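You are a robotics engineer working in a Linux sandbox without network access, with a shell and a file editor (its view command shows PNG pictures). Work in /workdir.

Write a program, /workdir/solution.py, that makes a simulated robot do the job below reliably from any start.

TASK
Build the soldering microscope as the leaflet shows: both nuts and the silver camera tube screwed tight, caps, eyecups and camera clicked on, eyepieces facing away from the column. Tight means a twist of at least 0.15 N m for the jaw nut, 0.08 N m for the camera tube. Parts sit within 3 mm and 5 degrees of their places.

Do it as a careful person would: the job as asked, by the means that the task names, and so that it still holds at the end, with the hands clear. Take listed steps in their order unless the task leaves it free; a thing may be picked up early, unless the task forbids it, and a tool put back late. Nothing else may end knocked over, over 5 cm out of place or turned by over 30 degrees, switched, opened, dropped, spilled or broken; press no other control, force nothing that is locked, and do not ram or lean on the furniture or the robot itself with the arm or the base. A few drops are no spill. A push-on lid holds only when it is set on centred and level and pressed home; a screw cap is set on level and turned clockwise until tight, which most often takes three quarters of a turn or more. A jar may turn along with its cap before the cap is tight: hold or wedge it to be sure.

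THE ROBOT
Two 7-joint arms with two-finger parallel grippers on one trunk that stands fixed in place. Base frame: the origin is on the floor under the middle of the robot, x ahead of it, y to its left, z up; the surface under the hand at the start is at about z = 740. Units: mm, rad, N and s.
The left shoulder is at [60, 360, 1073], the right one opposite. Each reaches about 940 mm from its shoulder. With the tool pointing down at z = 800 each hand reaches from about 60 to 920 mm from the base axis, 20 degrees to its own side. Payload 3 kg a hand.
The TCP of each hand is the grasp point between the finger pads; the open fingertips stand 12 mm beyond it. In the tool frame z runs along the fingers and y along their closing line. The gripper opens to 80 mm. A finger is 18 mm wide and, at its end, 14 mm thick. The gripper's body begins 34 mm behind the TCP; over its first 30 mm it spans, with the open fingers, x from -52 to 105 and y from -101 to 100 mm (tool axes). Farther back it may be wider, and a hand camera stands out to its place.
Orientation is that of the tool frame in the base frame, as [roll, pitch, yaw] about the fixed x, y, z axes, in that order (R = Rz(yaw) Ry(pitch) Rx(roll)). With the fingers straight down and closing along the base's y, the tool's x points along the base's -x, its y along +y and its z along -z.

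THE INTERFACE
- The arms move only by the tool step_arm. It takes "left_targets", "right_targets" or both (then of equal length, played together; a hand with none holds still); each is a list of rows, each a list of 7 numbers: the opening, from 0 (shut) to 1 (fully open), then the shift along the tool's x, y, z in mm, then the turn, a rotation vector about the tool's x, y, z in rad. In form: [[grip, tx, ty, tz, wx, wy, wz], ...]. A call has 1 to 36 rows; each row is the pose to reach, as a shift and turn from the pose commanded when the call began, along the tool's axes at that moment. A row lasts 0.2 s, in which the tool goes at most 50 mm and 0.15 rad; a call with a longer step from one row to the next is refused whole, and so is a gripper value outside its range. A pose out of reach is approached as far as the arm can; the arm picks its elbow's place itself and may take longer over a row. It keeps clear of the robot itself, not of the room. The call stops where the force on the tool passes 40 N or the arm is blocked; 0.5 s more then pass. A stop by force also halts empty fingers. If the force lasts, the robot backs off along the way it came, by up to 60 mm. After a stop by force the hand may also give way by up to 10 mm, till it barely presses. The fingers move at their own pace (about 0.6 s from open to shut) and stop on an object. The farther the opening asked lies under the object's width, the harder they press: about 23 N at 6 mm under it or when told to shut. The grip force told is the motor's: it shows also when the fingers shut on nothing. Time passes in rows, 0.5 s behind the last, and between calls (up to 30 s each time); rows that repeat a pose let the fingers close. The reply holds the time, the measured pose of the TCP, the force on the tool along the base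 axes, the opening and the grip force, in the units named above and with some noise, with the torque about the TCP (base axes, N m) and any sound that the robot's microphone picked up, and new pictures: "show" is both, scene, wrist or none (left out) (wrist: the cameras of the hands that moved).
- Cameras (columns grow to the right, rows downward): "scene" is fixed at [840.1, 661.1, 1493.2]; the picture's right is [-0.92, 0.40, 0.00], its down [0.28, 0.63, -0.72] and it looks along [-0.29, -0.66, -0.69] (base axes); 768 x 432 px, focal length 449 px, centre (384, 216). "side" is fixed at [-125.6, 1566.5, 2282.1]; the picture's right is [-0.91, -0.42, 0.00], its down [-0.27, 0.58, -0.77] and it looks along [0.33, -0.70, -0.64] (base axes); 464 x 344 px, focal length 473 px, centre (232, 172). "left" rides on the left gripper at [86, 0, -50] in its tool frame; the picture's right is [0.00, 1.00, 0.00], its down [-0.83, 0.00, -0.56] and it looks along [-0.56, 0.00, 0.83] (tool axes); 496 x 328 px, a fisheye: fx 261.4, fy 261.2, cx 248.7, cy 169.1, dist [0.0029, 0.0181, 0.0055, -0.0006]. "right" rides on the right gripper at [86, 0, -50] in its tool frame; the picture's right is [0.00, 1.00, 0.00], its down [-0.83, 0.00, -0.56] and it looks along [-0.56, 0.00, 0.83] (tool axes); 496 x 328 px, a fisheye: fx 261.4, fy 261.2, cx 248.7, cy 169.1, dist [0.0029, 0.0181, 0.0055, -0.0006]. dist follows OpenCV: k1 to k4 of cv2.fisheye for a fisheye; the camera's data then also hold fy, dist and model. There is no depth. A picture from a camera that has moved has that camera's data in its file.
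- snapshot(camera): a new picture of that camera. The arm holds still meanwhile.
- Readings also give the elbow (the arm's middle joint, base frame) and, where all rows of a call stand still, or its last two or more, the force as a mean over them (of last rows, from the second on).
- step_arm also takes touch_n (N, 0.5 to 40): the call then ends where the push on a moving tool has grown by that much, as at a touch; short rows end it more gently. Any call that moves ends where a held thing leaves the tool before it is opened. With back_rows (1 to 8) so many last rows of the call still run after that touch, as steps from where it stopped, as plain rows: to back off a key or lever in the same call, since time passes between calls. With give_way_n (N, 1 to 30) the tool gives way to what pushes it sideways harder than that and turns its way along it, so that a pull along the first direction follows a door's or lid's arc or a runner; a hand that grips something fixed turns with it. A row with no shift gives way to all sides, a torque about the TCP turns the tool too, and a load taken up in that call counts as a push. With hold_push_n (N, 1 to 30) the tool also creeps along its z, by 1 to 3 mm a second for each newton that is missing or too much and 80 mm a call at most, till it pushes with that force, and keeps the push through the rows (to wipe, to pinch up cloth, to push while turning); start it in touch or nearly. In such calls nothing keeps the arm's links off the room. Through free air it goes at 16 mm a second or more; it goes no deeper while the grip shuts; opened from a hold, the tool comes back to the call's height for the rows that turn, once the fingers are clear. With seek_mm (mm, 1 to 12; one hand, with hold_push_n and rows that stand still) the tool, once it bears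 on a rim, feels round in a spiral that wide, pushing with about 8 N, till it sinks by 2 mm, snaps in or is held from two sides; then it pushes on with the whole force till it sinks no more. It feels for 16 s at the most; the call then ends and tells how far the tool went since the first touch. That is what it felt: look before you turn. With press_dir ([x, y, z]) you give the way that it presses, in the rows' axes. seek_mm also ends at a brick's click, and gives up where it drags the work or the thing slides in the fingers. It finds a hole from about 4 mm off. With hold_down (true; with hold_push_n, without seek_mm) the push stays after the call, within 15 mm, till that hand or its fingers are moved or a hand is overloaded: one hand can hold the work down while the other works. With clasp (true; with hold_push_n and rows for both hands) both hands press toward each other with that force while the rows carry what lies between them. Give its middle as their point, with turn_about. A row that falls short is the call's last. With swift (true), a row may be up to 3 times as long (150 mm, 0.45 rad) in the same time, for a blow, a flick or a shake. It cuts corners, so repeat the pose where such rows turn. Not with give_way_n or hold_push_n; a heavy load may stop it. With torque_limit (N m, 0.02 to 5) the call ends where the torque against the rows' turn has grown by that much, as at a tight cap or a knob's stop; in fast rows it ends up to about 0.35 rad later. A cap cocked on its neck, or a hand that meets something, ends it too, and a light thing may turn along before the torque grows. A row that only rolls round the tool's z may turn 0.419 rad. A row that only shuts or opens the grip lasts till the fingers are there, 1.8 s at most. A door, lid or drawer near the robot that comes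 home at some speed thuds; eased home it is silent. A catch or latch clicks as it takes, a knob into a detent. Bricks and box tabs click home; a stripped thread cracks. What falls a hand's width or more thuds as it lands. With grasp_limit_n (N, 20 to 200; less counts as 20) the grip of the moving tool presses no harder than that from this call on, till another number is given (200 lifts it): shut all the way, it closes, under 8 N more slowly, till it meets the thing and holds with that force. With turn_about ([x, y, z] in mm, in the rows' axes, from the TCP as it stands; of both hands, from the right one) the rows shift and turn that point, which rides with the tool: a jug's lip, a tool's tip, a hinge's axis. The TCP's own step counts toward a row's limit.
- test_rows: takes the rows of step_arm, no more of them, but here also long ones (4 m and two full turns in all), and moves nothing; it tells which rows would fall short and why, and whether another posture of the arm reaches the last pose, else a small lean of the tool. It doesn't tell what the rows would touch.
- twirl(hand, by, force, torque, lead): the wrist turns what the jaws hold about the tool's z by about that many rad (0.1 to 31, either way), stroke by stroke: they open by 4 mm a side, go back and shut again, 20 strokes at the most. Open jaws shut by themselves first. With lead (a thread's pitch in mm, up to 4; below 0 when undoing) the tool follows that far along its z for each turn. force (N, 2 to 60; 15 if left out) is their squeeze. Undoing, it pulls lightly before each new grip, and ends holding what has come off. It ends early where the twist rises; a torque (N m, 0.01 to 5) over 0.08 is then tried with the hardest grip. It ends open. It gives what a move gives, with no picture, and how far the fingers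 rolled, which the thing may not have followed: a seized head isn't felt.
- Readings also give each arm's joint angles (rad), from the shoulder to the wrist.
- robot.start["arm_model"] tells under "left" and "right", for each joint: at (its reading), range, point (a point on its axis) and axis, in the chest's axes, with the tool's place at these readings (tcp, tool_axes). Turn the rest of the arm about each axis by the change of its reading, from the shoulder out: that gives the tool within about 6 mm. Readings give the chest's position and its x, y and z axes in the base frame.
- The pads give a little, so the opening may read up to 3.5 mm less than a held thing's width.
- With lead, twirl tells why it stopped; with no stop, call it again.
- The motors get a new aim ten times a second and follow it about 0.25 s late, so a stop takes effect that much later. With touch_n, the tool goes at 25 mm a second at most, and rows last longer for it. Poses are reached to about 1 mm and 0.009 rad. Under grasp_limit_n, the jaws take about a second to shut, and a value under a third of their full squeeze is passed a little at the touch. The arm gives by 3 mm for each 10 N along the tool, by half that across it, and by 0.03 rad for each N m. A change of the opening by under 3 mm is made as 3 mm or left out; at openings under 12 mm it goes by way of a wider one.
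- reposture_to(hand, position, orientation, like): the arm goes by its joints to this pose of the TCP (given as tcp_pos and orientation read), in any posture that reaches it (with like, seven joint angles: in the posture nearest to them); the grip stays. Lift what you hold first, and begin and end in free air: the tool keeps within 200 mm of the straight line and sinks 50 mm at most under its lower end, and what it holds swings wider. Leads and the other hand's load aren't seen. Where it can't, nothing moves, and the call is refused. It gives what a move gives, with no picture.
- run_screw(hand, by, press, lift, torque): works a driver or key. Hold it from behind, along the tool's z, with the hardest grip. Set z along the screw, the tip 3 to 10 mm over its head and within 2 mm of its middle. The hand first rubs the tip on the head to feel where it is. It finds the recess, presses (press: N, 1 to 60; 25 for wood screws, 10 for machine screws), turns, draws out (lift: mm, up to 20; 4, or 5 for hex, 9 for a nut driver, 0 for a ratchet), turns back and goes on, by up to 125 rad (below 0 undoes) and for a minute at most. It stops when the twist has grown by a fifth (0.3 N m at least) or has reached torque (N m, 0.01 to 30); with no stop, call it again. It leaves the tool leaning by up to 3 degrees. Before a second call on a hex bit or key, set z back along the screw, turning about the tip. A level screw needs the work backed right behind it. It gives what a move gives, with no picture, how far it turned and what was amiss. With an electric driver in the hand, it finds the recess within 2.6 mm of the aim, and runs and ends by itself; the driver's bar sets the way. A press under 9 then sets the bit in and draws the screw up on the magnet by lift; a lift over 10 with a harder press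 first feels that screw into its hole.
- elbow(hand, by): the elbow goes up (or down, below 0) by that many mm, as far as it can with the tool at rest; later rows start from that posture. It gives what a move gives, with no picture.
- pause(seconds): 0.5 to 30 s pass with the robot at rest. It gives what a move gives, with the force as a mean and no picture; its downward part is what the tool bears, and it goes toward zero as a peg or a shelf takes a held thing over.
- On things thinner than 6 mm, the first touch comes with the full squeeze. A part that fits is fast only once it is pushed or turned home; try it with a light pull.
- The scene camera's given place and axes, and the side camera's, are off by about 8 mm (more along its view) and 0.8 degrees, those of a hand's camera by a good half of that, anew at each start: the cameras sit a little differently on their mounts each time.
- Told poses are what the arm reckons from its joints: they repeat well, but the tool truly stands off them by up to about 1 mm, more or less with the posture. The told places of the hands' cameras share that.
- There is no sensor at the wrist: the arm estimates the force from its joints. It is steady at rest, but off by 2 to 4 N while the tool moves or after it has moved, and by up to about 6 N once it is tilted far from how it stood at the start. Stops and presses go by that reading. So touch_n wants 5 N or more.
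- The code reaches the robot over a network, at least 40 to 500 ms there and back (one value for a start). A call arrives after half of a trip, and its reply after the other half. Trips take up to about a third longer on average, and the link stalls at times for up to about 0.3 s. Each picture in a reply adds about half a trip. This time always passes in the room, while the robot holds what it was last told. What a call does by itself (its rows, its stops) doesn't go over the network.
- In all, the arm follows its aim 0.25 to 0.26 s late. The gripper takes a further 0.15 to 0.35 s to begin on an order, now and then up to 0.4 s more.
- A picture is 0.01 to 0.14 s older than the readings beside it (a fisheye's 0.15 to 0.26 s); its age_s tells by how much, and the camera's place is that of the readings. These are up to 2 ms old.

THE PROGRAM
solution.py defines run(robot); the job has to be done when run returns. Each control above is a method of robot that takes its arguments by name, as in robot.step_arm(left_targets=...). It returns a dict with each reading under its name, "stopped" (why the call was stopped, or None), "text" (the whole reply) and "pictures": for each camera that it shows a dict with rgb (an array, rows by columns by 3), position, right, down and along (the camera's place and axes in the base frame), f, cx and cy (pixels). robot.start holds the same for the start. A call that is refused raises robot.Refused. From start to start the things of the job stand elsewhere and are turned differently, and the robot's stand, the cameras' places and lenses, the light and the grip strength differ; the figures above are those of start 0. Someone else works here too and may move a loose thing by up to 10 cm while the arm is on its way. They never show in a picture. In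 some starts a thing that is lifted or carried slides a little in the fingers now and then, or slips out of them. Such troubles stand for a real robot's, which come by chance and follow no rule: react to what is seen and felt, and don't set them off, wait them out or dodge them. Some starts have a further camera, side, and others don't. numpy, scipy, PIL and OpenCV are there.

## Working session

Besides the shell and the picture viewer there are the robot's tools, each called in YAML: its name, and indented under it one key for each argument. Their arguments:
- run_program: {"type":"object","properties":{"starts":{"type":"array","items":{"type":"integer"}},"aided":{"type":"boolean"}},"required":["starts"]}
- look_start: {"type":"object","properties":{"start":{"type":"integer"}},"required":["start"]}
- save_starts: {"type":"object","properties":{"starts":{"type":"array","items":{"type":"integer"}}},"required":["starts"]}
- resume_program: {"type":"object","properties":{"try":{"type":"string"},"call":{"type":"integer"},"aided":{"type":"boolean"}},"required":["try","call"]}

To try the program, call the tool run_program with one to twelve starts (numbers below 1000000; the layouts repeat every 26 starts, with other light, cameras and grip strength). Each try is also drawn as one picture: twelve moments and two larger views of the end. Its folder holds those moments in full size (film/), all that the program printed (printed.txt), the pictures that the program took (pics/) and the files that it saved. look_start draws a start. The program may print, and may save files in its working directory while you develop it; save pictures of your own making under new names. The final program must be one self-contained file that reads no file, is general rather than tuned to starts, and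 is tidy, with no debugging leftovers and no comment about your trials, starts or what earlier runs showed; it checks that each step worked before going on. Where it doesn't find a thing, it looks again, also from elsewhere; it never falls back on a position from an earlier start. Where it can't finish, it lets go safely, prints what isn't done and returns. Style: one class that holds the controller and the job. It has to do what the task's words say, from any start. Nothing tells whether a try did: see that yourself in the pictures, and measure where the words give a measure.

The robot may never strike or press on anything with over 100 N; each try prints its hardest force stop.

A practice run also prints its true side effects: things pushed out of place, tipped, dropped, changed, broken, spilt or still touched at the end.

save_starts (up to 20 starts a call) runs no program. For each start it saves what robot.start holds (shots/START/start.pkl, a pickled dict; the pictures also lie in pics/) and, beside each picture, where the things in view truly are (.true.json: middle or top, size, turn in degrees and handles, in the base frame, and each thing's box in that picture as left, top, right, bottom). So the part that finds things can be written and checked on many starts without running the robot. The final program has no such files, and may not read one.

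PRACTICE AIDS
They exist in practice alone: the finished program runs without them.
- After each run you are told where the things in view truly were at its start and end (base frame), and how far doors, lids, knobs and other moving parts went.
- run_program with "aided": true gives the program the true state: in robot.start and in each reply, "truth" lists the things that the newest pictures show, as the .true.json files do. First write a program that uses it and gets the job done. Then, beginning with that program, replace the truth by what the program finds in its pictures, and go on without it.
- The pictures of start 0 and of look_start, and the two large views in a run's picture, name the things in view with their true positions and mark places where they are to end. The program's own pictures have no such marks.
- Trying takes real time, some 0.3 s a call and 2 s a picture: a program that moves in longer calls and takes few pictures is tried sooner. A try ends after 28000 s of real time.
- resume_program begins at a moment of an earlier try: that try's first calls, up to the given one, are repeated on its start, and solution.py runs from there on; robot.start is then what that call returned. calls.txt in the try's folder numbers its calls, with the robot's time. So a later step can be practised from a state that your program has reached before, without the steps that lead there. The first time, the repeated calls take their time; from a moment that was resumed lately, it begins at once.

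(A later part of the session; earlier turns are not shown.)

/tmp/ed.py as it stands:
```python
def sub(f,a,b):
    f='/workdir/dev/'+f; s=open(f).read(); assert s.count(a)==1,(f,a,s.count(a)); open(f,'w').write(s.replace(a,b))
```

```bash
cd /workdir; cat dev/j4_hands.py
```

```text
    # ------------------------------------------------------------ close looks

    def with_load(self, view):
        thing = self.held[view.hand]
        if thing is None:
            return view
        return changed_view(view, placed(SHAPES[thing.kind], view.tool @ thing.in_hand))

    def sight(self, things, views, doubt, axes, start=np.eye(4)):
        """Fits things to the views as one body. Its pose is the move that corrects them."""
        return fit(join(*map(solids_of, things)), start, doubt,
                   [self.with_load(view) for view in views], self.scene(*things), axes)

    def sight_head(self, things, views, turns):
        """The best such fit for things on the head, which may have turned by any of these degrees."""
        axes = self.built["head"].T @ pose(z=80)
        return max((self.sight(things, views, [1.5, 1.5, 0.8, 0.008, 0.008, 0.06], axes,
                               axes @ pose(yaw=turn * DEG) @ inverse(axes)) for turn in turns),
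                   key=lambda item: item.support)

    def carried_by(self, root):
        """A thing and all that is built on it."""
        return [root, *[t for thing in self.things if thing.support is root for t in self.carried_by(thing)]]

    def move(self, root, T):
        for thing in self.carried_by(root):
            thing.T = rigid(T @ thing.T)

    def locate(self, thing, views, doubt, axes=None, needed=FAINT):
        """Corrects a thing's pose by close views. Tells whether they show it."""
        item = self.sight([thing], views, doubt, thing.T if axes is None else axes)
        if item.support > needed:
            self.move(thing, item.T)
        return item.support > needed

    def body_of(self, thing):
        """The head, which turns in its seat, if the thing is built on it, and else the base."""
        return thing if thing.kind in ("head", "base") else self.body_of(thing.support)

    def near(self, support, mouth):
        """The things that are fast to a support round a place."""
        return [thing for thing in self.carried_by(self.body_of(support))
                if distances(solids_of(thing), mouth[:3, 3]) < 40]

    def locate_work(self, support, mouth, views):
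        """Corrects the pose of all that is fast to a support by how it looks round a place."""
        body, things = self.body_of(support), self.near(support, mouth)
        if body.kind == "head":
            item = self.sight_head(things, views, (0, -9, 9, -18, 18))
        else:
            lean = 0.008 if "column" in self.built else 0.001
            item = self.sight(things, views, [1.5, 1.5, 0.8, lean, lean, 0.01], mouth)
        if item.support > FAINT:
            self.move(body, item.T)

    def look_round(self, hand, things, mouth):
        """A view from where the tool is, and the two nearby that best fix things round a place."""
        first, scene = self.look(hand), self.obstacles(hand)
        solids, others = join(*map(solids_of, things)), self.scene(*things)
        points, start, q = self.riding_points(hand), self.aim[hand], self.joints(hand)
        across = unit(start[:3, 1] - mouth[:3, 2] * (start[:3, 1] @ mouth[:3, 2]))
        options = []
        for sideways in (-55, -20, 20, 55):
            for ahead in (-60, -30, 0, 30, 60):
                T = shifted(start, sideways * across + ahead * np.cross(across, mouth[:3, 2]))
                if carried_clearance(points, np.array([T, (T + start) / 2]), scene).min() > 12:
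                    view = changed_view(self.with_load(first), join(), T @ inverse(start))
                    options.append((T, information(view, solids, others, mouth)))
        known = np.diag(np.array([2, 2, 1, 0.01, 0.01, 0.01]) ** -2.0)
        known += information(self.with_load(first), solids, others, mouth)
        views, usual = [first], self.posture(hand, start, scene, q, 3.0)[0]
        while options and len(views) < 3:
            best = np.argmin([np.linalg.inv(known + gain)[:2, :2].trace() for _, gain in options])
            T, gain = options.pop(best)
            if self.posture(hand, T, scene, q, 3.0)[0] < usual + 1.5:
                if len(views) > 1 and carried_clearance(points, (T + self.aim[hand])[None] / 2, scene)[0] < 12:
                    self.glide(hand, start)
                views.append(self.look(hand, T))
                known += gain
                options = [option for option in options if np.linalg.norm(option[0] - T) > 38]
        self.glide(hand, start)
        return views

    def holds(self, hand):
        """Whether the fingers press on something as wide as the part. A rubber cup gives way."""
        def fits():
            gap = self.now[hand + "_grip_width"] - thing.origin.grip.width
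            return self.now[hand + "_finger_force"] > 1.5 and (thing.kind == "cup" or -4 < gap < 3)

        thing = self.held[hand]
        if not fits():
            self.call("pause", seconds=1)
        return fits()

    def check_hold(self, hand):
        if self.held[hand] and not self.holds(hand):
            raise RuntimeError(f"the {self.held[hand].kind} is not in the fingers")

    def gauge(self, hand, views):
        """Corrects how the thing sits in the fingers: as before, or slid a little or far.

        Tells whether it has slid. A single view has to be plainer about that than several.
        """
        def trial(shift, lean, slide=np.eye(4)):
            doubt = [shift, min(shift, 0.4), shift, min(lean, 0.006), lean, min(lean, 0.006)]
            return fit(SHAPES[thing.kind], tool @ slide @ before, doubt, riding, join(), tool)

        def shown(item):
            return item.support * item.seen

        thing, tool, before = self.held[hand], views[-1].tool, self.held[hand].in_hand
        self.check_hold(hand)
        if thing.kind == "cup":
            width = self.now[hand + "_grip_width"] + PAD_GIVE * self.now[hand + "_finger_force"]
            views = [squeezed_view(view, width, thing.origin.grip.width) for view in views]
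        riding = [changed_view(view, self.scene(), tool @ inverse(view.tool)) for view in views]
        points = surface_points(SHAPES[thing.kind], 20)
        reach = np.linalg.norm(apply(before, points), axis=1).max()
        best = trial(0.3, 0.012) if len(views) > 1 else trial(0.2, min(0.25 / reach, 0.012))
        item = max(trial(2.5, 0.06), trial(6.0, 0.15), key=evidence)
        if item.support > FAINT and shown(item) > (1.15 if len(views) > 1 else 1.5) * shown(best):
            best = item
        if best.support < 0.35:
            item = max((trial(3.0, 0.08, pose(x, 0, z, pitch=lean))
                        for x, z, lean in product((-8, 0, 8), (0, 9, 18), (-0.27, 0, 0.27))), key=evidence)
            if item.support > CLEAR and shown(item) > 2 * shown(best):
                best = item
        if best.support > HINT:
            thing.in_hand = inverse(tool) @ best.T
        return np.linalg.norm(apply(thing.in_hand, points) - apply(before, points), axis=1).max() > 0.9

    # ------------------------------------------------------------ taking and putting

    def grasp(self, hand, T, grip):
        """Goes down on a part at that pose and shuts the fingers."""
        goal = T @ grip.T
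        self.glide(hand, goal, step=5, touch_n=8)
        if np.linalg.norm(self.tool(hand)[:3, 3] - goal[:3, 3]) > 3:
            raise RuntimeError("the fingers met something")
        self.glide(hand, opening=grip.width - SQUEEZE)

    def pick(self, plan):
        thing, stance = plan.thing, plan.take
        hand, turn = stance.hand, inverse(thing.T) @ stance.T
        upright = KIT[thing.kind].turns == 0 and abs(thing.T[2, 2]) > 0.7
        self.reach_for(stance)
        doubt, views = level_doubt(3, 1e-4 if upright else 0.05, 0.7, 0.03 if thing.down else 1e-4), []
        for height in (stance.way, 25 * unit(stance.way)):
            views.append(self.look(hand, shifted(thing.T @ turn @ stance.grip.T, height)))
            place = thing.T[:3, 3]
            if not self.locate(thing, views[-1:], doubt, pose(*place)):
                self.forget(thing, place)
                raise RuntimeError(f"the {thing.kind} is not where it was")
        if np.linalg.norm(thing.T[:3, 3] - place) < 3:
            self.locate(thing, views, doubt, pose(*place))
        stance.T = thing.T @ turn
        self.grasp(hand, stance.T, stance.grip)
        self.take_hold(thing, stance.T, stance)
        self.back_off(hand)
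        self.gauge(hand, [self.look(hand)])

    def take_hold(self, thing, T, origin):
        """Notes that the fingers have shut on a part at that pose, and by which stance it can be put back."""
        thing.origin, thing.in_hand = origin, inverse(self.tool(origin.hand)) @ T
        thing.in_hand[1, 3] = inverse(origin.grip.T)[1, 3]
        self.held[origin.hand] = thing
        self.check_hold(origin.hand)

    def hand_over(self, plan):
        give, take = plan.meeting
        self.reach_for(give)
        self.gauge(give.hand, [self.look(give.hand)])
        self.glide(give.hand, give.T @ inverse(plan.thing.in_hand))
        self.reach_for(take)
        bulge = SQUEEZE if plan.thing.kind == "cup" else 0
        self.glide(take.hand, shifted(take.T @ take.grip.T, take.way / 3), opening_for(take.grip) + bulge)
        self.grasp(take.hand, take.T, take.grip)
        self.release(give.hand, take.T)
        self.take_hold(plan.thing, take.T, plan.put)

    def ease_off(self, hand, way):
        """Draws back till the tool no longer pushes along a way."""
        push = max(-way @ self.now[hand + "_wrist_force"], 0)
        self.glide(hand, shifted(self.aim[hand], -way * GIVE * push), step=3, rest=1)
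        self.aim[hand] = self.tool(hand)

    def press(self, hand, way, force, **options):
        """Pushes along a way with a force, and eases off again."""
        self.glide(hand, rest=4, hold_push_n=force, press_dir=(way @ self.aim[hand][:3, :3]).tolist(), **options)
        self.ease_off(hand, way)

    def press_home(self, hand, way):
        """Pushes harder and harder till there is a click. Tells whether there was one."""
        start = self.tool(hand)[:3, 3]
        for force in (12, 18, 24, 30):
            if not self.clicked() and (self.tool(hand)[:3, 3] - start) @ way < 8:
                self.press(hand, way, force)
        return self.clicked()

    def clicked(self):
        return any("snap" in sound or "click" in sound for sound in self.sounds)

    def lower(self, hand, T, depth, beyond=3):
        """Brings the held part straight to a pose or so far beyond, till it touches. It feels its way
        closely over the last mm of that depth."""
        goal, way = T @ inverse(self.held[hand].in_hand), unit(self.stance[hand].way)
        if not self.glide(hand, shifted(goal, way * (depth + 3)), step=5, rest=1, touch_n=10):
            return
        goal = self.aim[hand] @ inverse(self.tool(hand)) @ goal
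        legs = [(depth - 8, 1.5, 7), (8, 5, 9)] if depth > 22 else []
        for height, pace, force in [*legs, (-beyond, 1.5, 7)]:
            if not self.glide(hand, shifted(goal, way * height), step=pace, touch_n=force):
                break

    def line_up(self, hand, support, mouth):
        """Looks at the held part and at a mouth on a support from several sides, and brings the part
        close over it. If it seems to have slid in the fingers on that way, all is done anew."""
        thing, stance = self.held[hand], self.stance[hand]
        doubt = [0.5, 0.5, 0.3, 0.004, 0.004, 0.008 if KIT[support.kind].turns else 1e-4]
        for attempt in range(3):
            views = self.look_round(hand, self.near(support, support.T @ mouth), support.T @ mouth)
            slid = self.gauge(hand, views)
            self.locate_work(support, support.T @ mouth, views)
            self.locate(support, views, doubt, support.T @ mouth)
            stance.way, before = (support.T @ mouth)[:3, 2] * np.linalg.norm(stance.way), thing.in_hand
            self.glide(hand, support.T @ mouth @ pose(z=12) @ inverse(before))
            if attempt == 2 or attempt and not slid or not self.gauge(hand, [self.look(hand)]):
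                return
            thing.in_hand = before
            self.back_off(hand)

    def release(self, hand, T):
        """Lets go of the part, which is then at that pose, and draws back."""
        thing, self.held[hand] = self.held[hand], None
        thing.T = T
        self.glide(hand, opening=opening_for(self.stance[hand].grip))
        self.back_off(hand)

    def set_down(self, stance):
        """Lowers the held part till it stands, and lets go. If it stops too high, it is tried again."""
        hand, way = stance.hand, unit(stance.way)
        self.reach_for(stance)
        for _ in range(3):
            self.gauge(hand, [self.look(hand)])
            self.lower(hand, stance.T, 35, 25)
            self.ease_off(hand, -way)
            if ((self.tool(hand) @ self.held[hand].in_hand)[:3, 3] - stance.T[:3, 3]) @ way < 5:
                break
        self.release(hand, stance.T)

    def carry(self, plan):
        """Takes a part to another place on the bench."""
        self.pick(plan)
        if plan.meeting:
            self.hand_over(plan)
        self.set_down(plan.put)
        plan.thing.lift = None
        if plan.thing.down or plan.thing.kind == "column":
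            self.forget(plan.thing, apply(plan.put.T, SHAPES[plan.thing.kind]["T"][:, :3, 3].mean(0)))

    def insert(self, hand, step, seat, stray):
        """Lines the held part up with its seat, straying so far, and puts it in. Tells whether it went in.

        Where it stops short it may have slid in the fingers. On the rim it then feels for the
        opening, and further in it is set straight and pushed on.
        """
        def offset():
            return inverse(support.T @ seat) @ self.tool(hand) @ thing.in_hand

        def is_in():
            return self.clicked() or offset()[2, 3] - step.thread < np.clip(step.lead / 4, 2.5, 7) + 2 * step.click

        thing, support = self.held[hand], self.built[step.support]
        self.line_up(hand, support, seat @ pose(z=step.lead))
        way, seat = unit(self.stance[hand].way), seat @ pose(*self.chance.normal(0, stray, 2))
        self.sounds = []
        self.lower(hand, support.T @ seat @ pose(z=step.thread), step.lead - step.thread)
        self.ease_off(hand, -way)
        for force in (8, 12, 18):
            if is_in() or self.gauge(hand, [self.look(hand)]) and is_in():
                break
            height = offset()[2, 3]
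            if height > step.lead - 3 and force > 8:
                break
            if height > step.lead - 3:
                self.press(hand, -way, force, seek_mm=3)
            else:
                straight = support.T @ seat @ pose(*apply(offset(), (step.lead - height) / 2 * UP)[:2], height)
                goal = straight @ inverse(thing.in_hand)
                self.glide(hand, goal, step=1.0, touch_n=force)
                self.glide(hand, shifted(goal, -way * (height - step.thread + 3)), step=3, touch_n=force)
                self.ease_off(hand, -way)
        return is_in() and (not step.click or self.press_home(hand, -way))

    def check_seat(self, hand, thing, support, seat):
        """Looks whether a part that was let go sits on its seat, and notes just how."""
        views = self.look_round(hand, [thing], thing.T)
        self.locate_work(support, thing.T, views)
        thing.T = support.T @ seat
        doubt = [1.5, 1.5, 2, 0.015, 0.015, 0.02 if KIT[thing.kind].turns else 1e-4]
        if not self.locate(thing, views, doubt, needed=HINT):
            self.forget(thing, thing.T[:3, 3])
            raise RuntimeError("it has not stayed in its place")
        off = to_twist(inverse(support.T @ seat) @ thing.T)
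        self.note("off", thing.kind, off * [1, 1, 1, 57, 57, 57])
        if np.linalg.norm(off[:3]) > 3 or np.linalg.norm(off[3:]) > 5 * DEG:
            raise RuntimeError("it does not sit right")
        thing.T = thing.T @ pose(z=-off[2])

    def put(self, plan, step):
        """Puts the held part on its seat. A part that has to click is not let go before it has."""
        thing, support, hand = plan.thing, self.built[step.support], plan.put.hand
        seat = inverse(support.T) @ plan.put.T
        self.reach_for(plan.put)
        for stray in (0, 0, 0.5, 0.7):
            if self.insert(hand, step, seat, stray):
                break
            self.back_off(hand)
        else:
            raise RuntimeError("it does not go on")
        thing.down, thing.lift, seat = None, plan.put.way, step.seat @ pose(z=step.thread)
        self.release(hand, support.T @ seat)
        if not step.click:
            self.check_seat(hand, thing, support, seat)
        thing.support, self.built[step.name] = support, thing
```

```bash
cd /workdir; cat dev/j5_screw.py dev/c0_head.py dev/c8_plan.py; cat tools/seek.py; cat dev/r4.py
```

```text
    # ------------------------------------------------------------ screwing and straightening

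    def offset(self, step):
        """The shift and turn by which a built part is off its seat."""
        return to_twist(inverse(self.built[step.support].T @ step.seat) @ self.built[step.name].T)

    def come_over(self, step, options, turns, height):
        """Takes a hand over a built part with one of these grips, and looks where the part is now.

        Returns the stance and the part's pose, as it is to be held, on its support.
        """
        thing, support = self.built[step.name], self.built[step.support]
        seats = [support.T @ step.seat @ pose(z=height) @ turn for turn in turns]
        stance = self.best_stance(options, seats, 55 * seats[0][:3, 2], self.scene(thing))
        if stance.cost > MOST_AWKWARD:
            raise RuntimeError(f"no hand can get at the {step.name}")
        seat = inverse(support.T) @ stance.T
        self.reach_for(stance)
        self.locate_work(support, thing.T, self.look_round(stance.hand, self.near(support, thing.T), thing.T))
        return stance, seat

    def free_turns(self, hand, T, grip, scene, most):
        """The angles, at most so far apart, between which a hand can turn a part about its z."""
        body, fingers = hand_points(opening_for(grip))
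        ends = []
        for sign in (-1, 1):
            angle, q = 0.0, self.joints(hand)
            usual = self.posture(hand, T @ grip.T, scene, q, 1.0)[0]
            while abs(angle) < most:
                tool = T @ pose(yaw=angle + 0.1 * sign) @ grip.T
                cost, q = self.posture(hand, tool, scene, q, 1.0)
                if (cost > usual + 1 or carried_clearance(body, tool[None], scene)[0] < 8
                        or carried_clearance(fingers, tool[None], scene)[0] < 0.5):
                    break
                angle += 0.1 * sign
            ends.append(angle)
        if ends[1] - ends[0] <= most:
            return ends
        middle = np.clip(0, ends[0] + most / 2, ends[1] - most / 2)
        return middle - most / 2, middle + most / 2

    def stroke(self, step, hand, grip, T, start, angle, **options):
        """Grips a part at that pose, turns it clockwise and lets go. Tells whether it turned freely."""
        self.glide(hand, T @ pose(yaw=start) @ grip.T)
        self.glide(hand, opening=grip.width - SQUEEZE)
        if self.now[hand + "_grip_width"] < grip.width - 4:
            self.forget(self.built.pop(step.name), T[:3, 3])
            raise RuntimeError("it has come off its stud")
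        free = self.glide(hand, T @ pose(yaw=start - angle) @ grip.T, **options)
        twist = self.now[hand + "_ft_torque"][2]
        self.glide(hand, opening=opening_for(grip))
        self.note("stroke", round(angle, 1), free, round(twist - self.now[hand + "_ft_torque"][2], 2))
        return free

    def screw(self, step):
        """Turns a part down its thread stroke by stroke, till it takes its torque twice running.

        The last strokes are short, and on the tube the pads then lie across the way in which the
        head, which is loose in the objective, drags it along. The arm springs back from a stop,
        so a plain stroke comes last.
        """
        thing, support = self.built[step.name], self.built[step.support]
        height = np.clip(self.offset(step)[2], 0, step.thread)
        height = step.thread if height > step.thread - 1.5 else height
        turns = [pose(), pose(yaw=PI)] if step.kind == "tube" else symmetries(step.kind)
        stance, seat = self.come_over(step, GRIPS[step.kind], turns, height)
        hand, grip, T = stance.hand, stance.grip, support.T @ seat
        self.glide(hand, T @ pose(z=20) @ grip.T)
        self.glide(hand, T @ grip.T, step=5, touch_n=8)
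        low, high = self.free_turns(hand, T, grip, self.scene(thing), 2.8)
        if high - low < 0.3:
            raise RuntimeError("there is no room to turn it")
        self.note("screw", hand, grip.tilt / DEG, round(low, 1), round(high, 1), height)
        left, stops = 2 * PI * height, 0
        while stops < 3 and left > -12:
            angle = min(max(left - 1.5, 0.4), high - low)
            limit = {"torque_limit": step.torque + (0.06 if left > -6 else 0.03)} if left < 1.9 and stops < 2 else {}
            T = support.T @ seat @ pose(z=max(left, 0) / (2 * PI) - height)
            free = self.stroke(step, hand, grip, T, np.clip(angle / 2, low + angle, high), angle, **limit)
            stops = 0 if free and stops < 2 else stops + 1
            left -= angle
        self.note("SCREWED", step.name, stops, round(left, 1))
        thing.T, thing.fast = support.T @ step.seat, stops == 3
        self.glide(hand, opening=grip.width + 4 * JAW_PLAY if step.kind == "tube" else None)
        self.back_off(hand)
        if step.kind == "tube":
            self.locate_head(hand)
        if not thing.fast:
            self.locate(thing, self.look_round(hand, [thing], thing.T), [1, 1, 3, 0.01, 0.01, 1e-4])
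            raise RuntimeError("it does not get tight")

    def head_error(self):
        return wrap(heading(self.built["base"].T) - heading(self.built["head"].T))

    def locate_head(self, hand):
        """Finds how far the head has been turned."""
        head = self.built["head"]
        group = self.carried_by(head)
        item = self.sight_head(group, self.look_round(hand, group, head.T @ pose(-20, 0, 100)), range(-99, 37, 9))
        if item.support < HINT:
            raise RuntimeError("the head is not seen")
        self.move(head, item.T)

    def head_handles(self):
        """The kind and pose of the outermost round thing on each eye tube."""
        for name, tube in zip(("first", "second"), EYE_TUBES):
            outer = self.built.get(name + " cup") or self.built.get(name + " eyepiece")
            yield (outer.kind, outer.T) if outer else ("eyepiece", self.built["head"].T @ tube @ pose(z=-41))

    def straighten_head(self):
        """Turns the head till the eyepieces face away from the column.

        By as much as it lags behind the hand, the next turn goes further.
        """
        head, lag = self.built["head"], 0.0
        for _ in range(5):
            self.note("head error", round(self.head_error() / DEG, 1))
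            if abs(self.head_error()) < 2 * DEG:
                return
            angle = np.clip(self.head_error(), -0.7, 0.7)
            turn, best = head.T @ pose(yaw=angle) @ inverse(head.T), SimpleNamespace(cost=MOST_AWKWARD)
            scene, rest = self.scene(), self.scene(*self.carried_by(head))
            for kind, T in self.head_handles():
                for hand, grip, spin in product(HANDS, GRIPS[kind], symmetries(kind)[::2]):
                    stance = self.stances(hand, grip, [T @ spin], 45 * T[:3, 2], scene)
                    if stance.cost < best.cost:
                        after = self.stances(hand, grip, [turn @ T @ spin], 45 * turn[:3, :3] @ T[:3, 2], rest)
                        stance.cost = max(stance.cost, after.cost)
                        best = min(best, stance, key=lambda stance: stance.cost)
            if best.cost == MOST_AWKWARD:
                raise RuntimeError("no hand can get at the head")
            hand, hold = best.hand, inverse(head.T) @ best.T
            self.reach_for(best)
            self.locate_work(head, best.T, self.look_round(hand, self.carried_by(head), best.T))
            self.glide(hand, head.T @ hold @ pose(z=25) @ best.grip.T)
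            self.grasp(hand, head.T @ hold, best.grip)
            angle = np.clip(self.head_error() + lag * np.sign(self.head_error()), -0.7, 0.7)
            for share in np.linspace(0, 1, 2 + int(abs(angle) / 0.15))[1:]:
                self.glide(hand, head.T @ pose(yaw=share * angle) @ hold @ best.grip.T, step=4)
            self.move(head, head.T @ pose(yaw=angle) @ inverse(head.T))
            best.way = 45 * (head.T @ hold)[:3, 2]
            best.high = shifted(self.aim[hand], best.way)
            self.glide(hand, opening=opening_for(best.grip))
            self.back_off(hand)
            expected = self.head_error()
            self.locate_head(hand)
            lag = np.clip((self.head_error() - expected) * np.sign(angle), 0, 5 * DEG)
        if abs(self.head_error()) > 4 * DEG:
            raise RuntimeError("the head does not stay straight")
"""Builds the soldering microscope with two arms, guided by the hand cameras."""

from contextlib import suppress
from itertools import product
from types import SimpleNamespace

import cv2
import numpy as np
from scipy import ndimage
from scipy.sparse import csgraph
from scipy.spatial.transform import Rotation
from scipy.stats import qmc

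PI = np.pi
DEG = PI / 180
TABLE_Z = 740.0
HANDS = ("left", "right")


def other_hand(hand):
    return HANDS[hand == "left"]


# ---------------------------------------------------------------- poses

def pose(x=0.0, y=0.0, z=0.0, yaw=0.0, pitch=0.0, roll=0.0):
    """A 4 x 4 pose with R = Rz(yaw) Ry(pitch) Rx(roll)."""
    cy, sy, cp, sp = np.cos(yaw), np.sin(yaw), np.cos(pitch), np.sin(pitch)
    cr, sr = np.cos(roll), np.sin(roll)
    return np.array([[cy * cp, cy * sp * sr - sy * cr, cy * sp * cr + sy * sr, x],
                     [sy * cp, sy * sp * sr + cy * cr, sy * sp * cr - cy * sr, y],
                     [-sp, cp * sr, cp * cr, z],
                     [0.0, 0.0, 0.0, 1.0]])


def inverse(T):
    out = np.eye(4)
    out[:3, :3] = T[:3, :3].T
    out[:3, 3] = -T[:3, :3].T @ T[:3, 3]
    return out


def rigid(T):
    """The nearest pose with square unit axes."""
    u, _, vt = np.linalg.svd(T[:3, :3])
    out = np.array(T, float)
    out[:3, :3] = u @ vt
    return out


def frame(axes, origin):
    return rigid(np.vstack([np.c_[np.transpose(axes), origin], [0, 0, 0, 1]]))


def apply(T, points):
    return np.asarray(points, float) @ T[:3, :3].T + T[:3, 3]


def from_twist(twist):
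    """The pose for a shift and a rotation vector."""
    T = np.eye(4)
    T[:3, :3] = Rotation.from_rotvec(twist[3:]).as_matrix()
    T[:3, 3] = twist[:3]
    return T


def to_twist(T):
    return np.r_[T[:3, 3], Rotation.from_matrix(T[:3, :3]).as_rotvec()]


def shifted(T, shift):
    """The pose moved along the base axes."""
    out = T.copy()
    out[:3, 3] += shift
    return out


def unit(v):
    v = np.asarray(v, float)
    return v / (np.linalg.norm(v, axis=-1, keepdims=True) + 1e-12)


def dot(a, b):
    return (a * b).sum(-1)


def wrap(angle, period=2 * PI):
    return (angle + period / 2) % period - period / 2


def heading(T):
    return np.arctan2(T[1, 0], T[0, 0])


def angle_between(a, b):
    return np.arccos(np.clip(dot(unit(a), unit(b)), -1, 1))


TOOL_DOWN = pose(pitch=PI)



# ---------------------------------------------------------------- postures

def posture_costs(arm, Q):
    """How awkward postures are: near a joint's stop, stretched, or with the elbow out or down."""
    points, axes, _ = arm_links(arm, Q)
    room = np.minimum(Q - arm.limits[:, 0], arm.limits[:, 1] - Q)
    return (12 * (np.maximum(0.45 - room, 0) ** 2).sum(1) + 6 * np.maximum(1.15 - Q[:, 3], 0) ** 2
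            + 2 * axes[:, 3, 2] ** 2 + 0.05 * (Q[:, [2, 4]] ** 2).sum(1)
            + 3 * (points[:, 3, 2] < points[:, 4, 2] - 150))


def link_clearance(arm, Q, scene):
    """The least gap between the links and the scene or the arm's own pedestal, and the tool poses."""
    centres, tools = arm_balls(arm, Q)
    gaps = (distances(scene, centres) - BALL_RADII).min(1)
    own = (distances(arm.pedestal, centres[:, 5:]) - BALL_RADII[5:]).min(1)
    return np.minimum(gaps, own + 15), tools


def carried_clearance(points, tools, scene):
    """The least gap between the scene and points that ride with the tool, for each tool pose."""
    return distances(scene, points @ tools[:, :3, :3].transpose(0, 2, 1) + tools[:, None, :3, 3]).min(1)


def straight_legs(arm, start, end):
    """Postures that split a joint move so that the tool keeps near a straight line on each leg."""
    share = np.linspace(0, 1, 9)[:, None]
    path = arm_links(arm, start + share * (end - start))[2][:, :3, 3]
    bulge = np.linalg.norm(path - path[0] - share * (path[-1] - path[0]), axis=1).max()
    if bulge < 130 and path[:, 2].min() > min(path[0, 2], path[-1, 2]) - 30:
        return [end]
    middle = (start + end) / 2
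    return straight_legs(arm, start, middle) + straight_legs(arm, middle, end)


def shortest_way(lengths):
    """The nodes from the first to the second of a graph (0 is no link), or none."""
    before = csgraph.dijkstra(lengths, indices=1, return_predecessors=True)[1]
    way = [0] if before[0] >= 0 else []
    while way and way[-1] != 1:
        way.append(int(before[way[-1]]))
    return way


def aimed_tool(mount, eye, bearing, slant):
    """The tool pose that has its camera at the eye, looking along a bearing at a slant from below."""
    camera = pose(*eye, bearing) @ pose(pitch=-slant) @ pose(yaw=PI / 2, roll=PI)
    return camera @ inverse(mount)


def opening_for(grip):
    return min(grip.width + 2 * JAW_PLAY, FULLY_OPEN)


def hands_clear(first, second, turn):
    """Whether a hand with the first grip can come and go while another has the second on the same
    part, which is turned so for it."""
    holding = placed(join(WRIST, hand_solids(second.width)), inverse(first.T) @ turn @ second.T)
    for opening, back in ((first.width, 0), *[(opening_for(first), back) for back in (0, 15, 45)]):
        body, fingers = (distances(holding, points - back * UP).min() for points in hand_points(opening))
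        if body < 14 or fingers < 2.5:
            return False
    return True


def lifts_clear(thing, way, scene):
    points = surface_points(solids_of(thing), 10)
    return all(distances(scene, points + share * way).min() > 5 for share in (0.2, 0.5, 1))


def parking_pose(arm):
    return pose(330, 20 + 390 * arm.side, 1300) @ TOOL_DOWN


# Places of a hand camera over the left half of the bench: x, y, bearing and slant in degrees.
OVERVIEW = [(330, 330, 0, 15), (330, 90, 0, 15), (480, 60, -30, 5), (470, 200, -80, 12),
            (660, 90, 15, 28), (640, 330, 0, 28), (640, 260, 85, 15), (430, 290, 45, 18)]

# Bearings and slants in degrees from which the left camera sees the base to be calibrated.
CALIBRATION = [(-90, 35), (-20, 10), (-20, 48), (60, 35)]

HOVER = 70.0    # How far over a grasp or a seat's mouth the hand looks first.
MEETING_WAY = 90.0    # How far each hand comes straight to a hand-over.
SLANTED_LIFT = np.array([-30.0, 0.0, 60.0])    # For a part at the end of an arm's reach.
JAW_PLAY = 5.0    # The gap between each open finger and the part.
SQUEEZE = 14.0    # How far under a part's width the fingers are told to shut.
PAD_GIVE = 0.06    # By how many mm the pads give for each newton.
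GIVE = 0.3    # By how many mm the arm gives for each newton.
MOST_AWKWARD = 9.0    # The highest cost of a grasp that is still used.
exec(open('/workdir/tools/lost.py').read())
CACHE={}
def seek(run,kind,xy,nth=0,downs=None,show=None,half=40,sc=3,raw=True):
    """replays the nth close search for a kind near xy; lists the best fit of each way to lie"""
    if run not in CACHE: CACHE[run]=searches(run)
    b,S,views=CACHE[run]; T0=list(b.things)
    k,p,L=[s for s in S if s[0]==kind and np.linalg.norm(s[1][:2]-xy)<25 and s[2]][nth]; V=views(L)
    b.things=[t for t in T0 if np.linalg.norm(t.T[:2,3]-xy)>75 or t.kind=='base']; scene=b.scene(); best={}
    for down in downs or [None,*FALLS[kind][0]]:
        I=list(b.candidates(kind,lie(kind,down),V,np.repeat(xy,2)+[-45,45,-45,45],{},3))
        if I: best[down]=i=max(I,key=evidence); print(f'  {kind} {down} {i.T[:3,3].round()} sup {i.support:.2f} seen {i.seen:.0f} ev {evidence(i):.1f} rival {i.rival:.2f} credit {credit(i,i.views,scene):.2f}')
    b.things=T0; c=np.r_[xy,755]; V=V[:4]
    ims=[overlay(v,None,None,c,half,sc) for v in V] if raw else []
    for d in show or []: ims+=[overlay(v,placed(best[d].shape,best[d].T),scene,c,half,sc) for v in V]
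    while len(ims)%4: ims.append(ims[0]*0)
    return ims
LISTS=[[('cup',TOP),('jaw',TOP),('cap',TOP),('jaw',(0,1,0)),('cap',FLANK),('board',TOP),('cup',(0.98,0,-0.2))],
 [('lens',TOP),('camera',TOP),('eyepiece',TOP),('ring',TOP),('nut',FLANK),('jaw',(-1,0,0)),('camera',FLANK),('lens',(0.95,0,-0.3))]]
def topple(b,t,down):
    rests=[r for rs in b.rests(t,down) for r in rs[::2]][:8]; poses=[T for r in rests for T in grasp_poses(r)]
    t.down=down; goals=poses if down==TOP else poses
    plan=(down!=TOP and b.plan([t],poses,HOVER*UP,most=12)) or b.plan_hand_over(t,poses)
    if not plan: t.down=None; raise RuntimeError('no plan to topple')
    b.carry(plan)
def run(robot):
    b=MB(robot); TESTS=LISTS[int(abs(robot.start['left_tcp_pos'][0]-480.6)>0.5)]
    def go():
        b.persist(b.survey); b.account_for_parts()
        for kind,down in TESTS:
            try:
                b.recover(); t=min(b.loose(kind),key=lambda t:t.T[0,3]); save(b,f'{kind}{down}'); old=[x for x in b.things if x is not t]
                topple(b,t,down); print(f'\n{kind}{down} #{NC[0]}',end=' ')
                for k in range(4):
                    b.search(kind); t=[x for x in b.loose(kind) if not any(x is o for o in old)][0]
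                    print(f'found {t.down} {t.T[:3,3].round().astype(int)} #{NC[0]}',end='; ')
                    if t.down in(None,FOOT): break
                    plan=b.plan_aside(t); print('H' if plan and plan.meeting else 'A' if plan else 'S',end=' ')
                    b.carry(plan) if plan else b.set_aside(t)
            except (RuntimeError,LookupError) as e:
                print(kind,'FAILED',e,end='; ')
                if b.missing(kind): b.add(kind,pose(2000,0,0))
        b.persist(b.rest); print()
    guarded(b,go)
```

```bash
cd /workdir; cat dev/c2_solid.py dev/c3_view.py; cat tools/lost.py tools/falls.py; cat tools/ed.py
```

```text
# ---------------------------------------------------------------- solids

SOLID = np.dtype([("T", float, (4, 4)), ("half", float, 3), ("round", bool), ("bore", float, 2),
                  ("round_bore", bool), ("colour", float, 3), ("vague", bool), ("drawn", bool)])

# Colours are relative to the bench top. Metal mirrors its surroundings, so its colour is vague.
COLOURS = {
    "bench": (1.0, 1.0, 1.0), "cream": (1.6, 1.52, 1.3), "white": (1.65, 1.6, 1.45),
    "black": (0.34, 0.33, 0.31), "foam": (0.52, 0.51, 0.49), "blue": (0.25, 0.45, 0.95),
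    "cyan": (0.3, 0.95, 1.1), "green": (0.3, 0.7, 0.35), "red": (1.3, 0.25, 0.22),
    "glass": (0.42, 0.66, 0.85), "shadow": (0.12, 0.12, 0.12), "metal": (1.15, 1.15, 1.1), "unknown": (1.0, 1.0, 1.0),
}


def solid(colour, outer, z0, z1, at=None, bore=None, drawn=True):
    """A rod (outer is a radius) or a block (outer is two widths), perhaps with a bore."""
    s = np.zeros(1, SOLID)
    s["T"] = (np.eye(4) if at is None else at) @ pose(z=(z0 + z1) / 2)
    s["round"] = np.isscalar(outer)
    s["half"][0, :2] = outer if np.isscalar(outer) else np.divide(outer, 2)
    s["half"][0, 2] = (z1 - z0) / 2
    if bore is not None:
        s["round_bore"] = np.isscalar(bore)
        s["bore"] = bore if np.isscalar(bore) else np.divide(bore, 2)
    s["colour"] = COLOURS[colour]
    s["vague"] = colour in ("metal", "unknown")
    s["drawn"] = drawn
    return s


def join(*shapes):
    return np.concatenate([np.zeros(0, SOLID), *shapes])


def placed(shape, T):
    out = shape.copy()
    out["T"] = T @ shape["T"]
    return out


def prism_span(o, d, half, is_round):
    """Where rays enter and leave endless upright prisms."""
    low, high = (-half - o) / d, (half - o) / d
    enter, leave = np.minimum(low, high).max(1), np.maximum(low, high).min(1)
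    a, b = dot(d, d), dot(o, d)
    square = b * b - a * (dot(o, o) - half[:, 0] ** 2)
    root = np.where(square > 0, np.sqrt(abs(square)), -1e6)
    return np.where(is_round, (-b - root) / a, enter), np.where(is_round, (-b + root) / a, leave)


def cast(solids, origin, rays):
    """For each ray the distance, the solid, its surface normal and whether that is in a bore."""
    centre = solids["T"][:, :3, 3] - origin
    along = rays @ centre.T
    reach = dot(solids["half"], solids["half"])
    ray, which = np.nonzero((dot(centre, centre) - along ** 2 < reach) & (along > -np.sqrt(reach)))
    R = solids["T"][which, :3, :3]
    half, bore = solids["half"][which], solids["bore"][which]
    o = -np.einsum("nji,nj->ni", R, centre[which])
    d = np.einsum("nji,nj->ni", R, rays[ray]) + 1e-9
    enter, leave = prism_span(o[:, :2], d[:, :2], half[:, :2], solids["round"][which])
    low, high = (-half[:, 2] - o[:, 2]) / d[:, 2], (half[:, 2] - o[:, 2]) / d[:, 2]
    on_end = np.minimum(low, high) > enter
    enter, leave = np.maximum(enter, np.minimum(low, high)), np.minimum(leave, np.maximum(low, high))
    bore_in, bore_out = prism_span(o[:, :2], d[:, :2], bore, solids["round_bore"][which])
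    in_bore = (bore[:, 0] > 0) & (bore_in < enter) & (enter < bore_out)
    enter = np.where(in_bore, bore_out, enter)
    hits = np.flatnonzero((enter < leave) & (enter > 0))
    hits = hits[np.argsort(-enter[hits])]
    first = np.full(len(rays), -1)
    first[ray[hits]] = hits
    found, k = first >= 0, first[first >= 0]
    spot = o[k, :2] + d[k, :2] * enter[k, None]
    is_round = np.where(in_bore[k], solids["round_bore"][which[k]], solids["round"][which[k]])
    share = abs(spot) / np.where(in_bore[k, None], bore[k], half[k, :2])
    wall = np.where(is_round[:, None], unit(spot), np.sign(spot) * (share >= share[:, ::-1]))
    local = np.c_[np.where(in_bore[k, None], -wall, wall), np.zeros(len(k))]
    ends = on_end[k] & ~in_bore[k]
    local[ends] = -np.sign(d[k][ends, 2:]) * [0, 0, 1]
    depth, index = np.full(len(rays), 1e5), np.full(len(rays), -1)
    normal, inside = np.zeros((len(rays), 3)), np.zeros(len(rays), bool)
    depth[found], index[found], inside[found] = enter[k], which[k], in_bore[k]
    normal[found] = np.einsum("nij,nj->ni", R[k], local)
    return depth, index, normal, inside


def shade(solids, origin, rays):
    """The expected colour along each ray, whether it is vague, and the distance."""
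    depth, index, normal, inside = cast(solids, origin, rays)
    light = (0.7 + 0.3 * normal[:, 2]) * np.where(inside, 0.6, 1.0)
    return solids["colour"][index] * light[:, None], solids["vague"][index] | (index < 0), depth


def extents(solids):
    """How far each solid reaches from its middle along the base axes."""
    return np.einsum("nij,nj->ni", abs(solids["T"][:, :3, :3]), solids["half"])


def tops(solids):
    return solids["T"][:, 2, 3] + extents(solids)[:, 2]


def distances(solids, points):
    """The signed distance of each point from the nearest solid; bores count as filled."""
    points = np.asarray(points, float)
    best = np.full(points.shape[:-1], 1e3)
    low, high = points.reshape(-1, 3).min(0), points.reshape(-1, 3).max(0)
    centre, extent = solids["T"][:, :3, 3], extents(solids)
    for s in solids[((centre - extent < high + 130) & (centre + extent > low - 130)).all(1)]:
        x, y, z = np.moveaxis(abs((points - s["T"][:3, 3]) @ s["T"][:3, :3]), -1, 0)
        z = z - s["half"][2]
        if s["round"]:
            x, y = np.hypot(x, y) - s["half"][0], -1e3
        else:
            x, y = x - s["half"][0], y - s["half"][1]
        outside = np.sqrt(np.maximum(x, 0) ** 2 + np.maximum(y, 0) ** 2 + np.maximum(z, 0) ** 2)
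        best = np.minimum(best, outside + np.minimum(np.maximum(np.maximum(x, y), z), 0))
    return best


def rim_points(half, is_round, spacing):
    """Points on the outline of a cross-section, scaled to unit size, and their tangents."""
    if is_round:
        count = max(10, int(2 * PI * half[0] / spacing))
        a = np.arange(count) * 2 * PI / count
        return np.c_[np.cos(a), np.sin(a)], np.c_[-np.sin(a), np.cos(a)]
    points, tangents = [], []
    for k in (0, 1):
        run = spread(half[k], spacing)
        for side in (-1, 1):
            points.append(np.roll(np.c_[run, np.full(len(run), side)], k, 1))
            tangents.append(np.tile(np.roll([1.0, 0.0], k), (len(run), 1)))
    return np.vstack(points), np.vstack(tangents)


def spread(half, spacing):
    count = int(np.clip(2 * half / spacing, 1, 30))
    return (np.arange(count) + 0.5) * 2 / count - 1


def edge_points(solids, eye, spacing):
    """Points on the edges and outlines of solids as seen from the eye, and their tangents."""
    points, tangents, source = [], [], []
    for k, s in enumerate(solids):
        if not s["drawn"]:
            continue
        seen_from = apply(inverse(s["T"]), eye)
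        sections = [(s["half"][:2], s["round"])]
        if s["bore"][0] > 0:
            sections.append((s["bore"], s["round_bore"]))
        for is_bore, (half, is_round) in enumerate(sections):
            rim, along = rim_points(half, is_round, spacing)
            ends = (-1, 1) if s["half"][2] > 0.3 else (np.sign(seen_from[2]),)
            spots = [np.c_[rim, np.full(len(rim), end)] for end in ends]
            ways = [np.c_[along, np.zeros(len(rim))] for _ in ends]
            corners = [(-1, -1), (-1, 1), (1, -1), (1, 1)]
            if is_round:
                off = np.arccos(min(1.0, half[0] / (np.hypot(*seen_from[:2]) + 1e-9)))
                a = np.arctan2(seen_from[1], seen_from[0]) + np.array([-off, off])
                corners = np.c_[np.cos(a), np.sin(a)]
            if not is_bore and s["half"][2] > 1.2:
                run = spread(s["half"][2], spacing)
                spots += [np.c_[np.tile(corner, (len(run), 1)), run] for corner in corners]
                ways += [np.tile([0.0, 0.0, 1.0], (len(run), 1)) for _ in corners]
            spots = np.vstack(spots)
            points.append(apply(s["T"], spots * np.r_[half, s["half"][2]]))
            tangents.append(np.vstack(ways) @ s["T"][:3, :3].T)
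            source.append(np.c_[spots, np.full(len(spots), k), np.full(len(spots), is_bore)])
    return np.vstack(points), np.vstack(tangents), np.vstack(source)


# ---------------------------------------------------------------- pictures

def camera_pose(picture):
    return frame([picture["right"], picture["down"], picture["along"]], picture["position"])


def make_view(picture, T, hand=None, blockers=None):
    """A picture with its camera's pose, and the solids that rode with that camera."""
    rgb = np.asarray(picture["rgb"], np.float32)
    return SimpleNamespace(
        image=cv2.GaussianBlur(rgb, (0, 0), 0.6), T=T, hand=hand,
        blockers=join() if blockers is None else blockers,
        focal=np.array([picture["f"], picture.get("fy", picture["f"])], float),
        centre=np.array([picture["cx"], picture["cy"]], float), lens=picture.get("dist"))


def changed_view(view, blockers, move=np.eye(4)):
    """The view with more things in the way, and moved together with them."""
    out = SimpleNamespace(**vars(view))
    out.T, out.blockers = move @ view.T, placed(join(view.blockers, blockers), move)
    return out


def lens_gain(lens, angle):
    t = angle * angle
    return 1 + t * (lens[0] + t * (lens[1] + t * (lens[2] + t * lens[3])))


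def project(view, points):
    """The pixels at which points of the base frame appear."""
    q = (points - view.T[:3, 3]) @ view.T[:3, :3]
    if view.lens is None:
        scale = 1 / np.maximum(q[..., 2], 1e-3)
    else:
        radius = np.hypot(q[..., 0], q[..., 1]) + 1e-9
        angle = np.minimum(np.arctan2(radius, q[..., 2]), 1.5)
        scale = angle * lens_gain(view.lens, angle) / radius
    return q[..., :2] * scale[..., None] * view.focal + view.centre


def pixel_rays(view, pixels):
    """The directions in the base frame along which pixels look."""
    flat = (pixels - view.centre) / view.focal
    if view.lens is None:
        return unit(np.concatenate([flat, np.ones_like(flat[..., :1])], -1)) @ view.T[:3, :3].T
    radius = np.linalg.norm(flat, axis=-1, keepdims=True) + 1e-9
    angle = radius
    for _ in range(5):
        angle = radius / lens_gain(view.lens, angle)
    return np.concatenate([flat / radius * np.sin(angle), np.cos(angle)], -1) @ view.T[:3, :3].T


def in_picture(view, pixels, margin=3):
    size = np.array(view.image.shape[1::-1])
    return ((pixels > margin) & (pixels < size - 1 - margin)).all(-1)


def sample(image, pixels):
    flat = pixels.reshape(len(pixels), -1, 2).astype(np.float32)
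    values = cv2.remap(image, flat, None, cv2.INTER_LINEAR, borderMode=cv2.BORDER_REPLICATE)
    return values.reshape(pixels.shape[:-1] + image.shape[2:])


def visible_edges(view, solids, others, pitch=3.5):
    """The edge points that the view should show clearly, with the colour step across each."""
    eye = view.T[:3, 3]
    spacing = pitch * np.linalg.norm(solids["T"][:, :3, 3].mean(0) - eye) / view.focal[0]
    points, tangents, source = edge_points(solids, eye, spacing)
    scene = join(solids, others, view.blockers)
    pixels = project(view, points)
    way = project(view, points + 0.2 * tangents) - pixels
    far = np.linalg.norm(points - eye, axis=1)
    keep = in_picture(view, pixels, 5) & (np.linalg.norm(way, axis=1) > 0.06 * view.focal[0] / far)
    keep[keep] = cast(scene, eye, unit(points[keep] - eye))[0] > far[keep] - 1.0
    points, pixels, far, source, tangents = points[keep], pixels[keep], far[keep], source[keep], tangents[keep]
    across = unit(way[keep])[:, ::-1] * [1, -1]
    probes = pixels[:, None] + across[:, None] * np.array([-2.6, -0.5, 0.5, 2.6])[:, None]
    colour, vague, depth = shade(scene, eye, pixel_rays(view, probes.reshape(-1, 2)))
    colour, vague, depth = colour.reshape(-1, 4, 3), vague.reshape(-1, 4), depth.reshape(-1, 4)
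    steps = np.linalg.norm(np.diff(colour, axis=1), axis=2)
    unsure = vague[:, 1] | vague[:, 2]
    jump = abs(depth[:, 1] - depth[:, 2]) > 4
    contrast = np.where(unsure & (jump | (steps[:, 1] > 0.05)), np.maximum(steps[:, 1], 0.3), steps[:, 1])
    trust = np.clip(contrast / 0.6, 0, 1) * np.clip(1.3 - steps[:, ::2].max(1) / (contrast + 1e-6), 0, 1)
    trust = np.where(jump & (contrast < 0.15), 0.12, trust)
    trust *= np.where(jump | (points[:, 2] > TABLE_Z + 1.5), 1.0, 0.3)
    keep = (trust > 0.1) & (depth.min(1) > far - 25)
    step = unit(colour[:, 2] - colour[:, 1]) * (steps[:, 1] > np.where(unsure, 0.9, 0.3))[:, None]
    return SimpleNamespace(points=points[keep], pixels=pixels[keep], across=across[keep],
                           tangents=tangents[keep], step=step[keep], trust=trust[keep], source=source[keep])


def edge_strength(change, level, step):
    """How clearly a change of colour shows an expected step (of any kind, if that is zero)."""
    size = np.where(step.any(-1), dot(change, step), 0.8 * np.sqrt(dot(change, change)))
    return np.maximum(size, 0) / (0.05 * level + 3.0)


def find_edges(view, edges, reach):
    """Notes the four clearest colour steps across each edge point: their offsets and strengths."""
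    offsets = np.arange(-reach - 1, reach + 1.1, 0.5)
    along = edges.across[:, ::-1] * [1, -1]
    line = edges.pixels[:, None] + edges.across[:, None] * offsets[:, None]
    profile = sum(sample(view.image, line + k * along[:, None]) for k in (-1.1, 0, 1.1)) / 3
    level = profile.mean((1, 2))[:, None]
    strength = edge_strength(profile[:, 2:] - profile[:, :-2], level, edges.step[:, None])
    strength = ndimage.gaussian_filter1d(strength, 0.8, axis=1)
    before, mid, after = strength[:, :-2], strength[:, 1:-1], strength[:, 2:]
    peaks = np.where((mid > before) & (mid >= after), mid, 0)
    spot = offsets[2:-2] + 0.25 * (before - after) / np.minimum(before - 2 * mid + after, -1e-9)
    top = np.argsort(-peaks, axis=1)[:, :4]
    edges.strength = np.take_along_axis(peaks, top, 1)
    edges.offset = np.where(edges.strength > 0, np.take_along_axis(spot, top, 1), 99.0)


def edge_slopes(view, edges, points):
    """By how many pixels each point moves across its edge for a mm along each base axis."""
    pixels = project(view, points)
    return np.stack([dot(project(view, points + 0.1 * e) - pixels, edges.across) * 10 for e in np.eye(3)], 1)


def match_edges(view, edges, points, width):
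    """Each point's miss in pixels, and its weight."""
    misses = edges.offset - dot(project(view, points) - edges.pixels, edges.across)[:, None]
    clear = edges.strength ** 2 / (edges.strength ** 2 + 1)
    weights = clear * edges.strength / (edges.strength.max(1, keepdims=True) + 1e-6)
    weights = weights / (1 + (misses / width) ** 2) ** 2
    best = weights.argmax(1)[:, None]
    return np.take_along_axis(misses, best, 1)[:, 0], np.take_along_axis(weights, best, 1)[:, 0] * edges.trust
exec(open('/workdir/tools/mock.py').read())
from PIL import Image
import re
def searches(run):
    """(kind, place, views) of each close search, and the builder at the end"""
    d=f'/workdir/runs/{run}'; b=from_ck(d+'/ck_end.pkl',False); R=pickle.load(open(d+'/rec.pkl','rb')); m0={}
    shows=[int(l.split()[0][1:]) for l in open(d+'/trace.txt') if l.startswith('  #') and "['show']" in l]
    files=sorted((f for f in glob.glob(d+'/pics/*.png') if f[-8:-4] in('left','ight') and '/000_' not in f),key=lambda f:int(f.split('/')[-1].split('_')[0])); F=dict(zip(shows,files)); assert len(shows)==len(files),(len(shows),len(files))
    def pic(n,h):
        f=F[n]; assert h in f; p=json.load(open(f[:-3]+'json')); p['rgb']=np.array(Image.open(f).convert('RGB')); return p
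    for r in R:
        for v in r['views']:
            if r['who']=='pick' and v['hand'] not in m0: m0[v['hand']]=inverse(v['tool'])@camera_pose(pic(v['n'],v['hand']))
    out=[]; cur=None
    for l in open(d+'/trace.txt'):
        if l.startswith('* SEARCH'): cur=(np.array([float(x) for x in re.findall(r'-?\d+\.',l)]+[740]),[])
        elif l.startswith('  cand') and cur: out.append((l.split()[1],*cur)); cur=None
        elif cur and "['show']" in l: cur[1].append((int(l.split()[0][1:]),'left' if l.split()[2]=='l' else 'right',float(l.split(' w=')[1].split()[0])))
    def views(L):
        V=[]
        for n,h,w in L:
            p=pic(n,h); tool=camera_pose(p)@inverse(m0[h]); v=make_view(p,tool@b.mount[h],h,placed(hand_solids(w),tool)); v.tool=tool; V.append(v)
        return V
    return b,out,views
import sys
exec(open('/workdir/tools/mock.py').read())
run=sys.argv[1]; rng=np.random.default_rng(int(run[-2:]))
for st in STEPS:
    if st.kind not in FALLS or st.name.startswith('second') or (sys.argv[2:] and st.kind not in sys.argv[2:]): continue
    out=[]
    for down in FALLS[st.kind][0]:
        b=from_ck(f'/workdir/runs/{run}/ck_{st.name.replace(" ","_")}.pkl'); t=b.loose(st.kind)[0]; w=lie(st.kind,down); sc=b.scene(t)[1:]
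        p0=t.T[:2,3].copy()
        for k in range(200):
            t.T=pose(*(p0+rng.normal(0,15+k,2)),740,rng.uniform(0,7))@w.rest
            if distances(sc,surface_points(solids_of(t),10)).min()>8 and t.T[0,3]<820: break
        t.down=down; t0=time.time(); log=[]
        def carry(p):
            log.append(('H' if p.meeting else 'A')+f"{'' if p.thing is t else '('+p.thing.kind+')'}{p.take.hand[0]}{p.take.grip.tilt/DEG:.0f}/{p.put.grip.tilt/DEG:.0f}:{p.cost:.1f}")
            x=p.thing; 
            if x.down and (p.put.T[2,2]<0.9): x.T=p.put.T; log[-1]='S'+log[-1][1:]
            elif x.down: x.T=p.put.T if x.kind in('head','board') else pose(*p.put.T[:2,3],740,heading(p.put.T))@lie(x.kind,FOOT if KIT[x.kind].rack else None).rest; x.down=FOOT if x.kind=='column' or (x.kind in('head','board') and p.put.T[2,3]<743) else None
            else: x.T=p.put.T
        b.carry,b.account_for_parts=carry,lambda:None
        try: p=b.prepare(st); log.append(f'ok{p.cost:.1f}')
        except RuntimeError as e: log.append('FAIL')
        out.append(f"{'F' if down==FOOT else 'T' if down==TOP else str(down).replace(' ','')} {' '.join(log)} {time.time()-t0:.0f}s")
    print(st.kind,' | '.join(out),flush=True)
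def sub(f,a,b):
    f='/workdir/dev/'+f+('' if f.endswith('.py') else '.py'); s=open(f).read(); assert s.count(a)==1,(f,a,s.count(a)); open(f,'w').write(s.replace(a,b))
```

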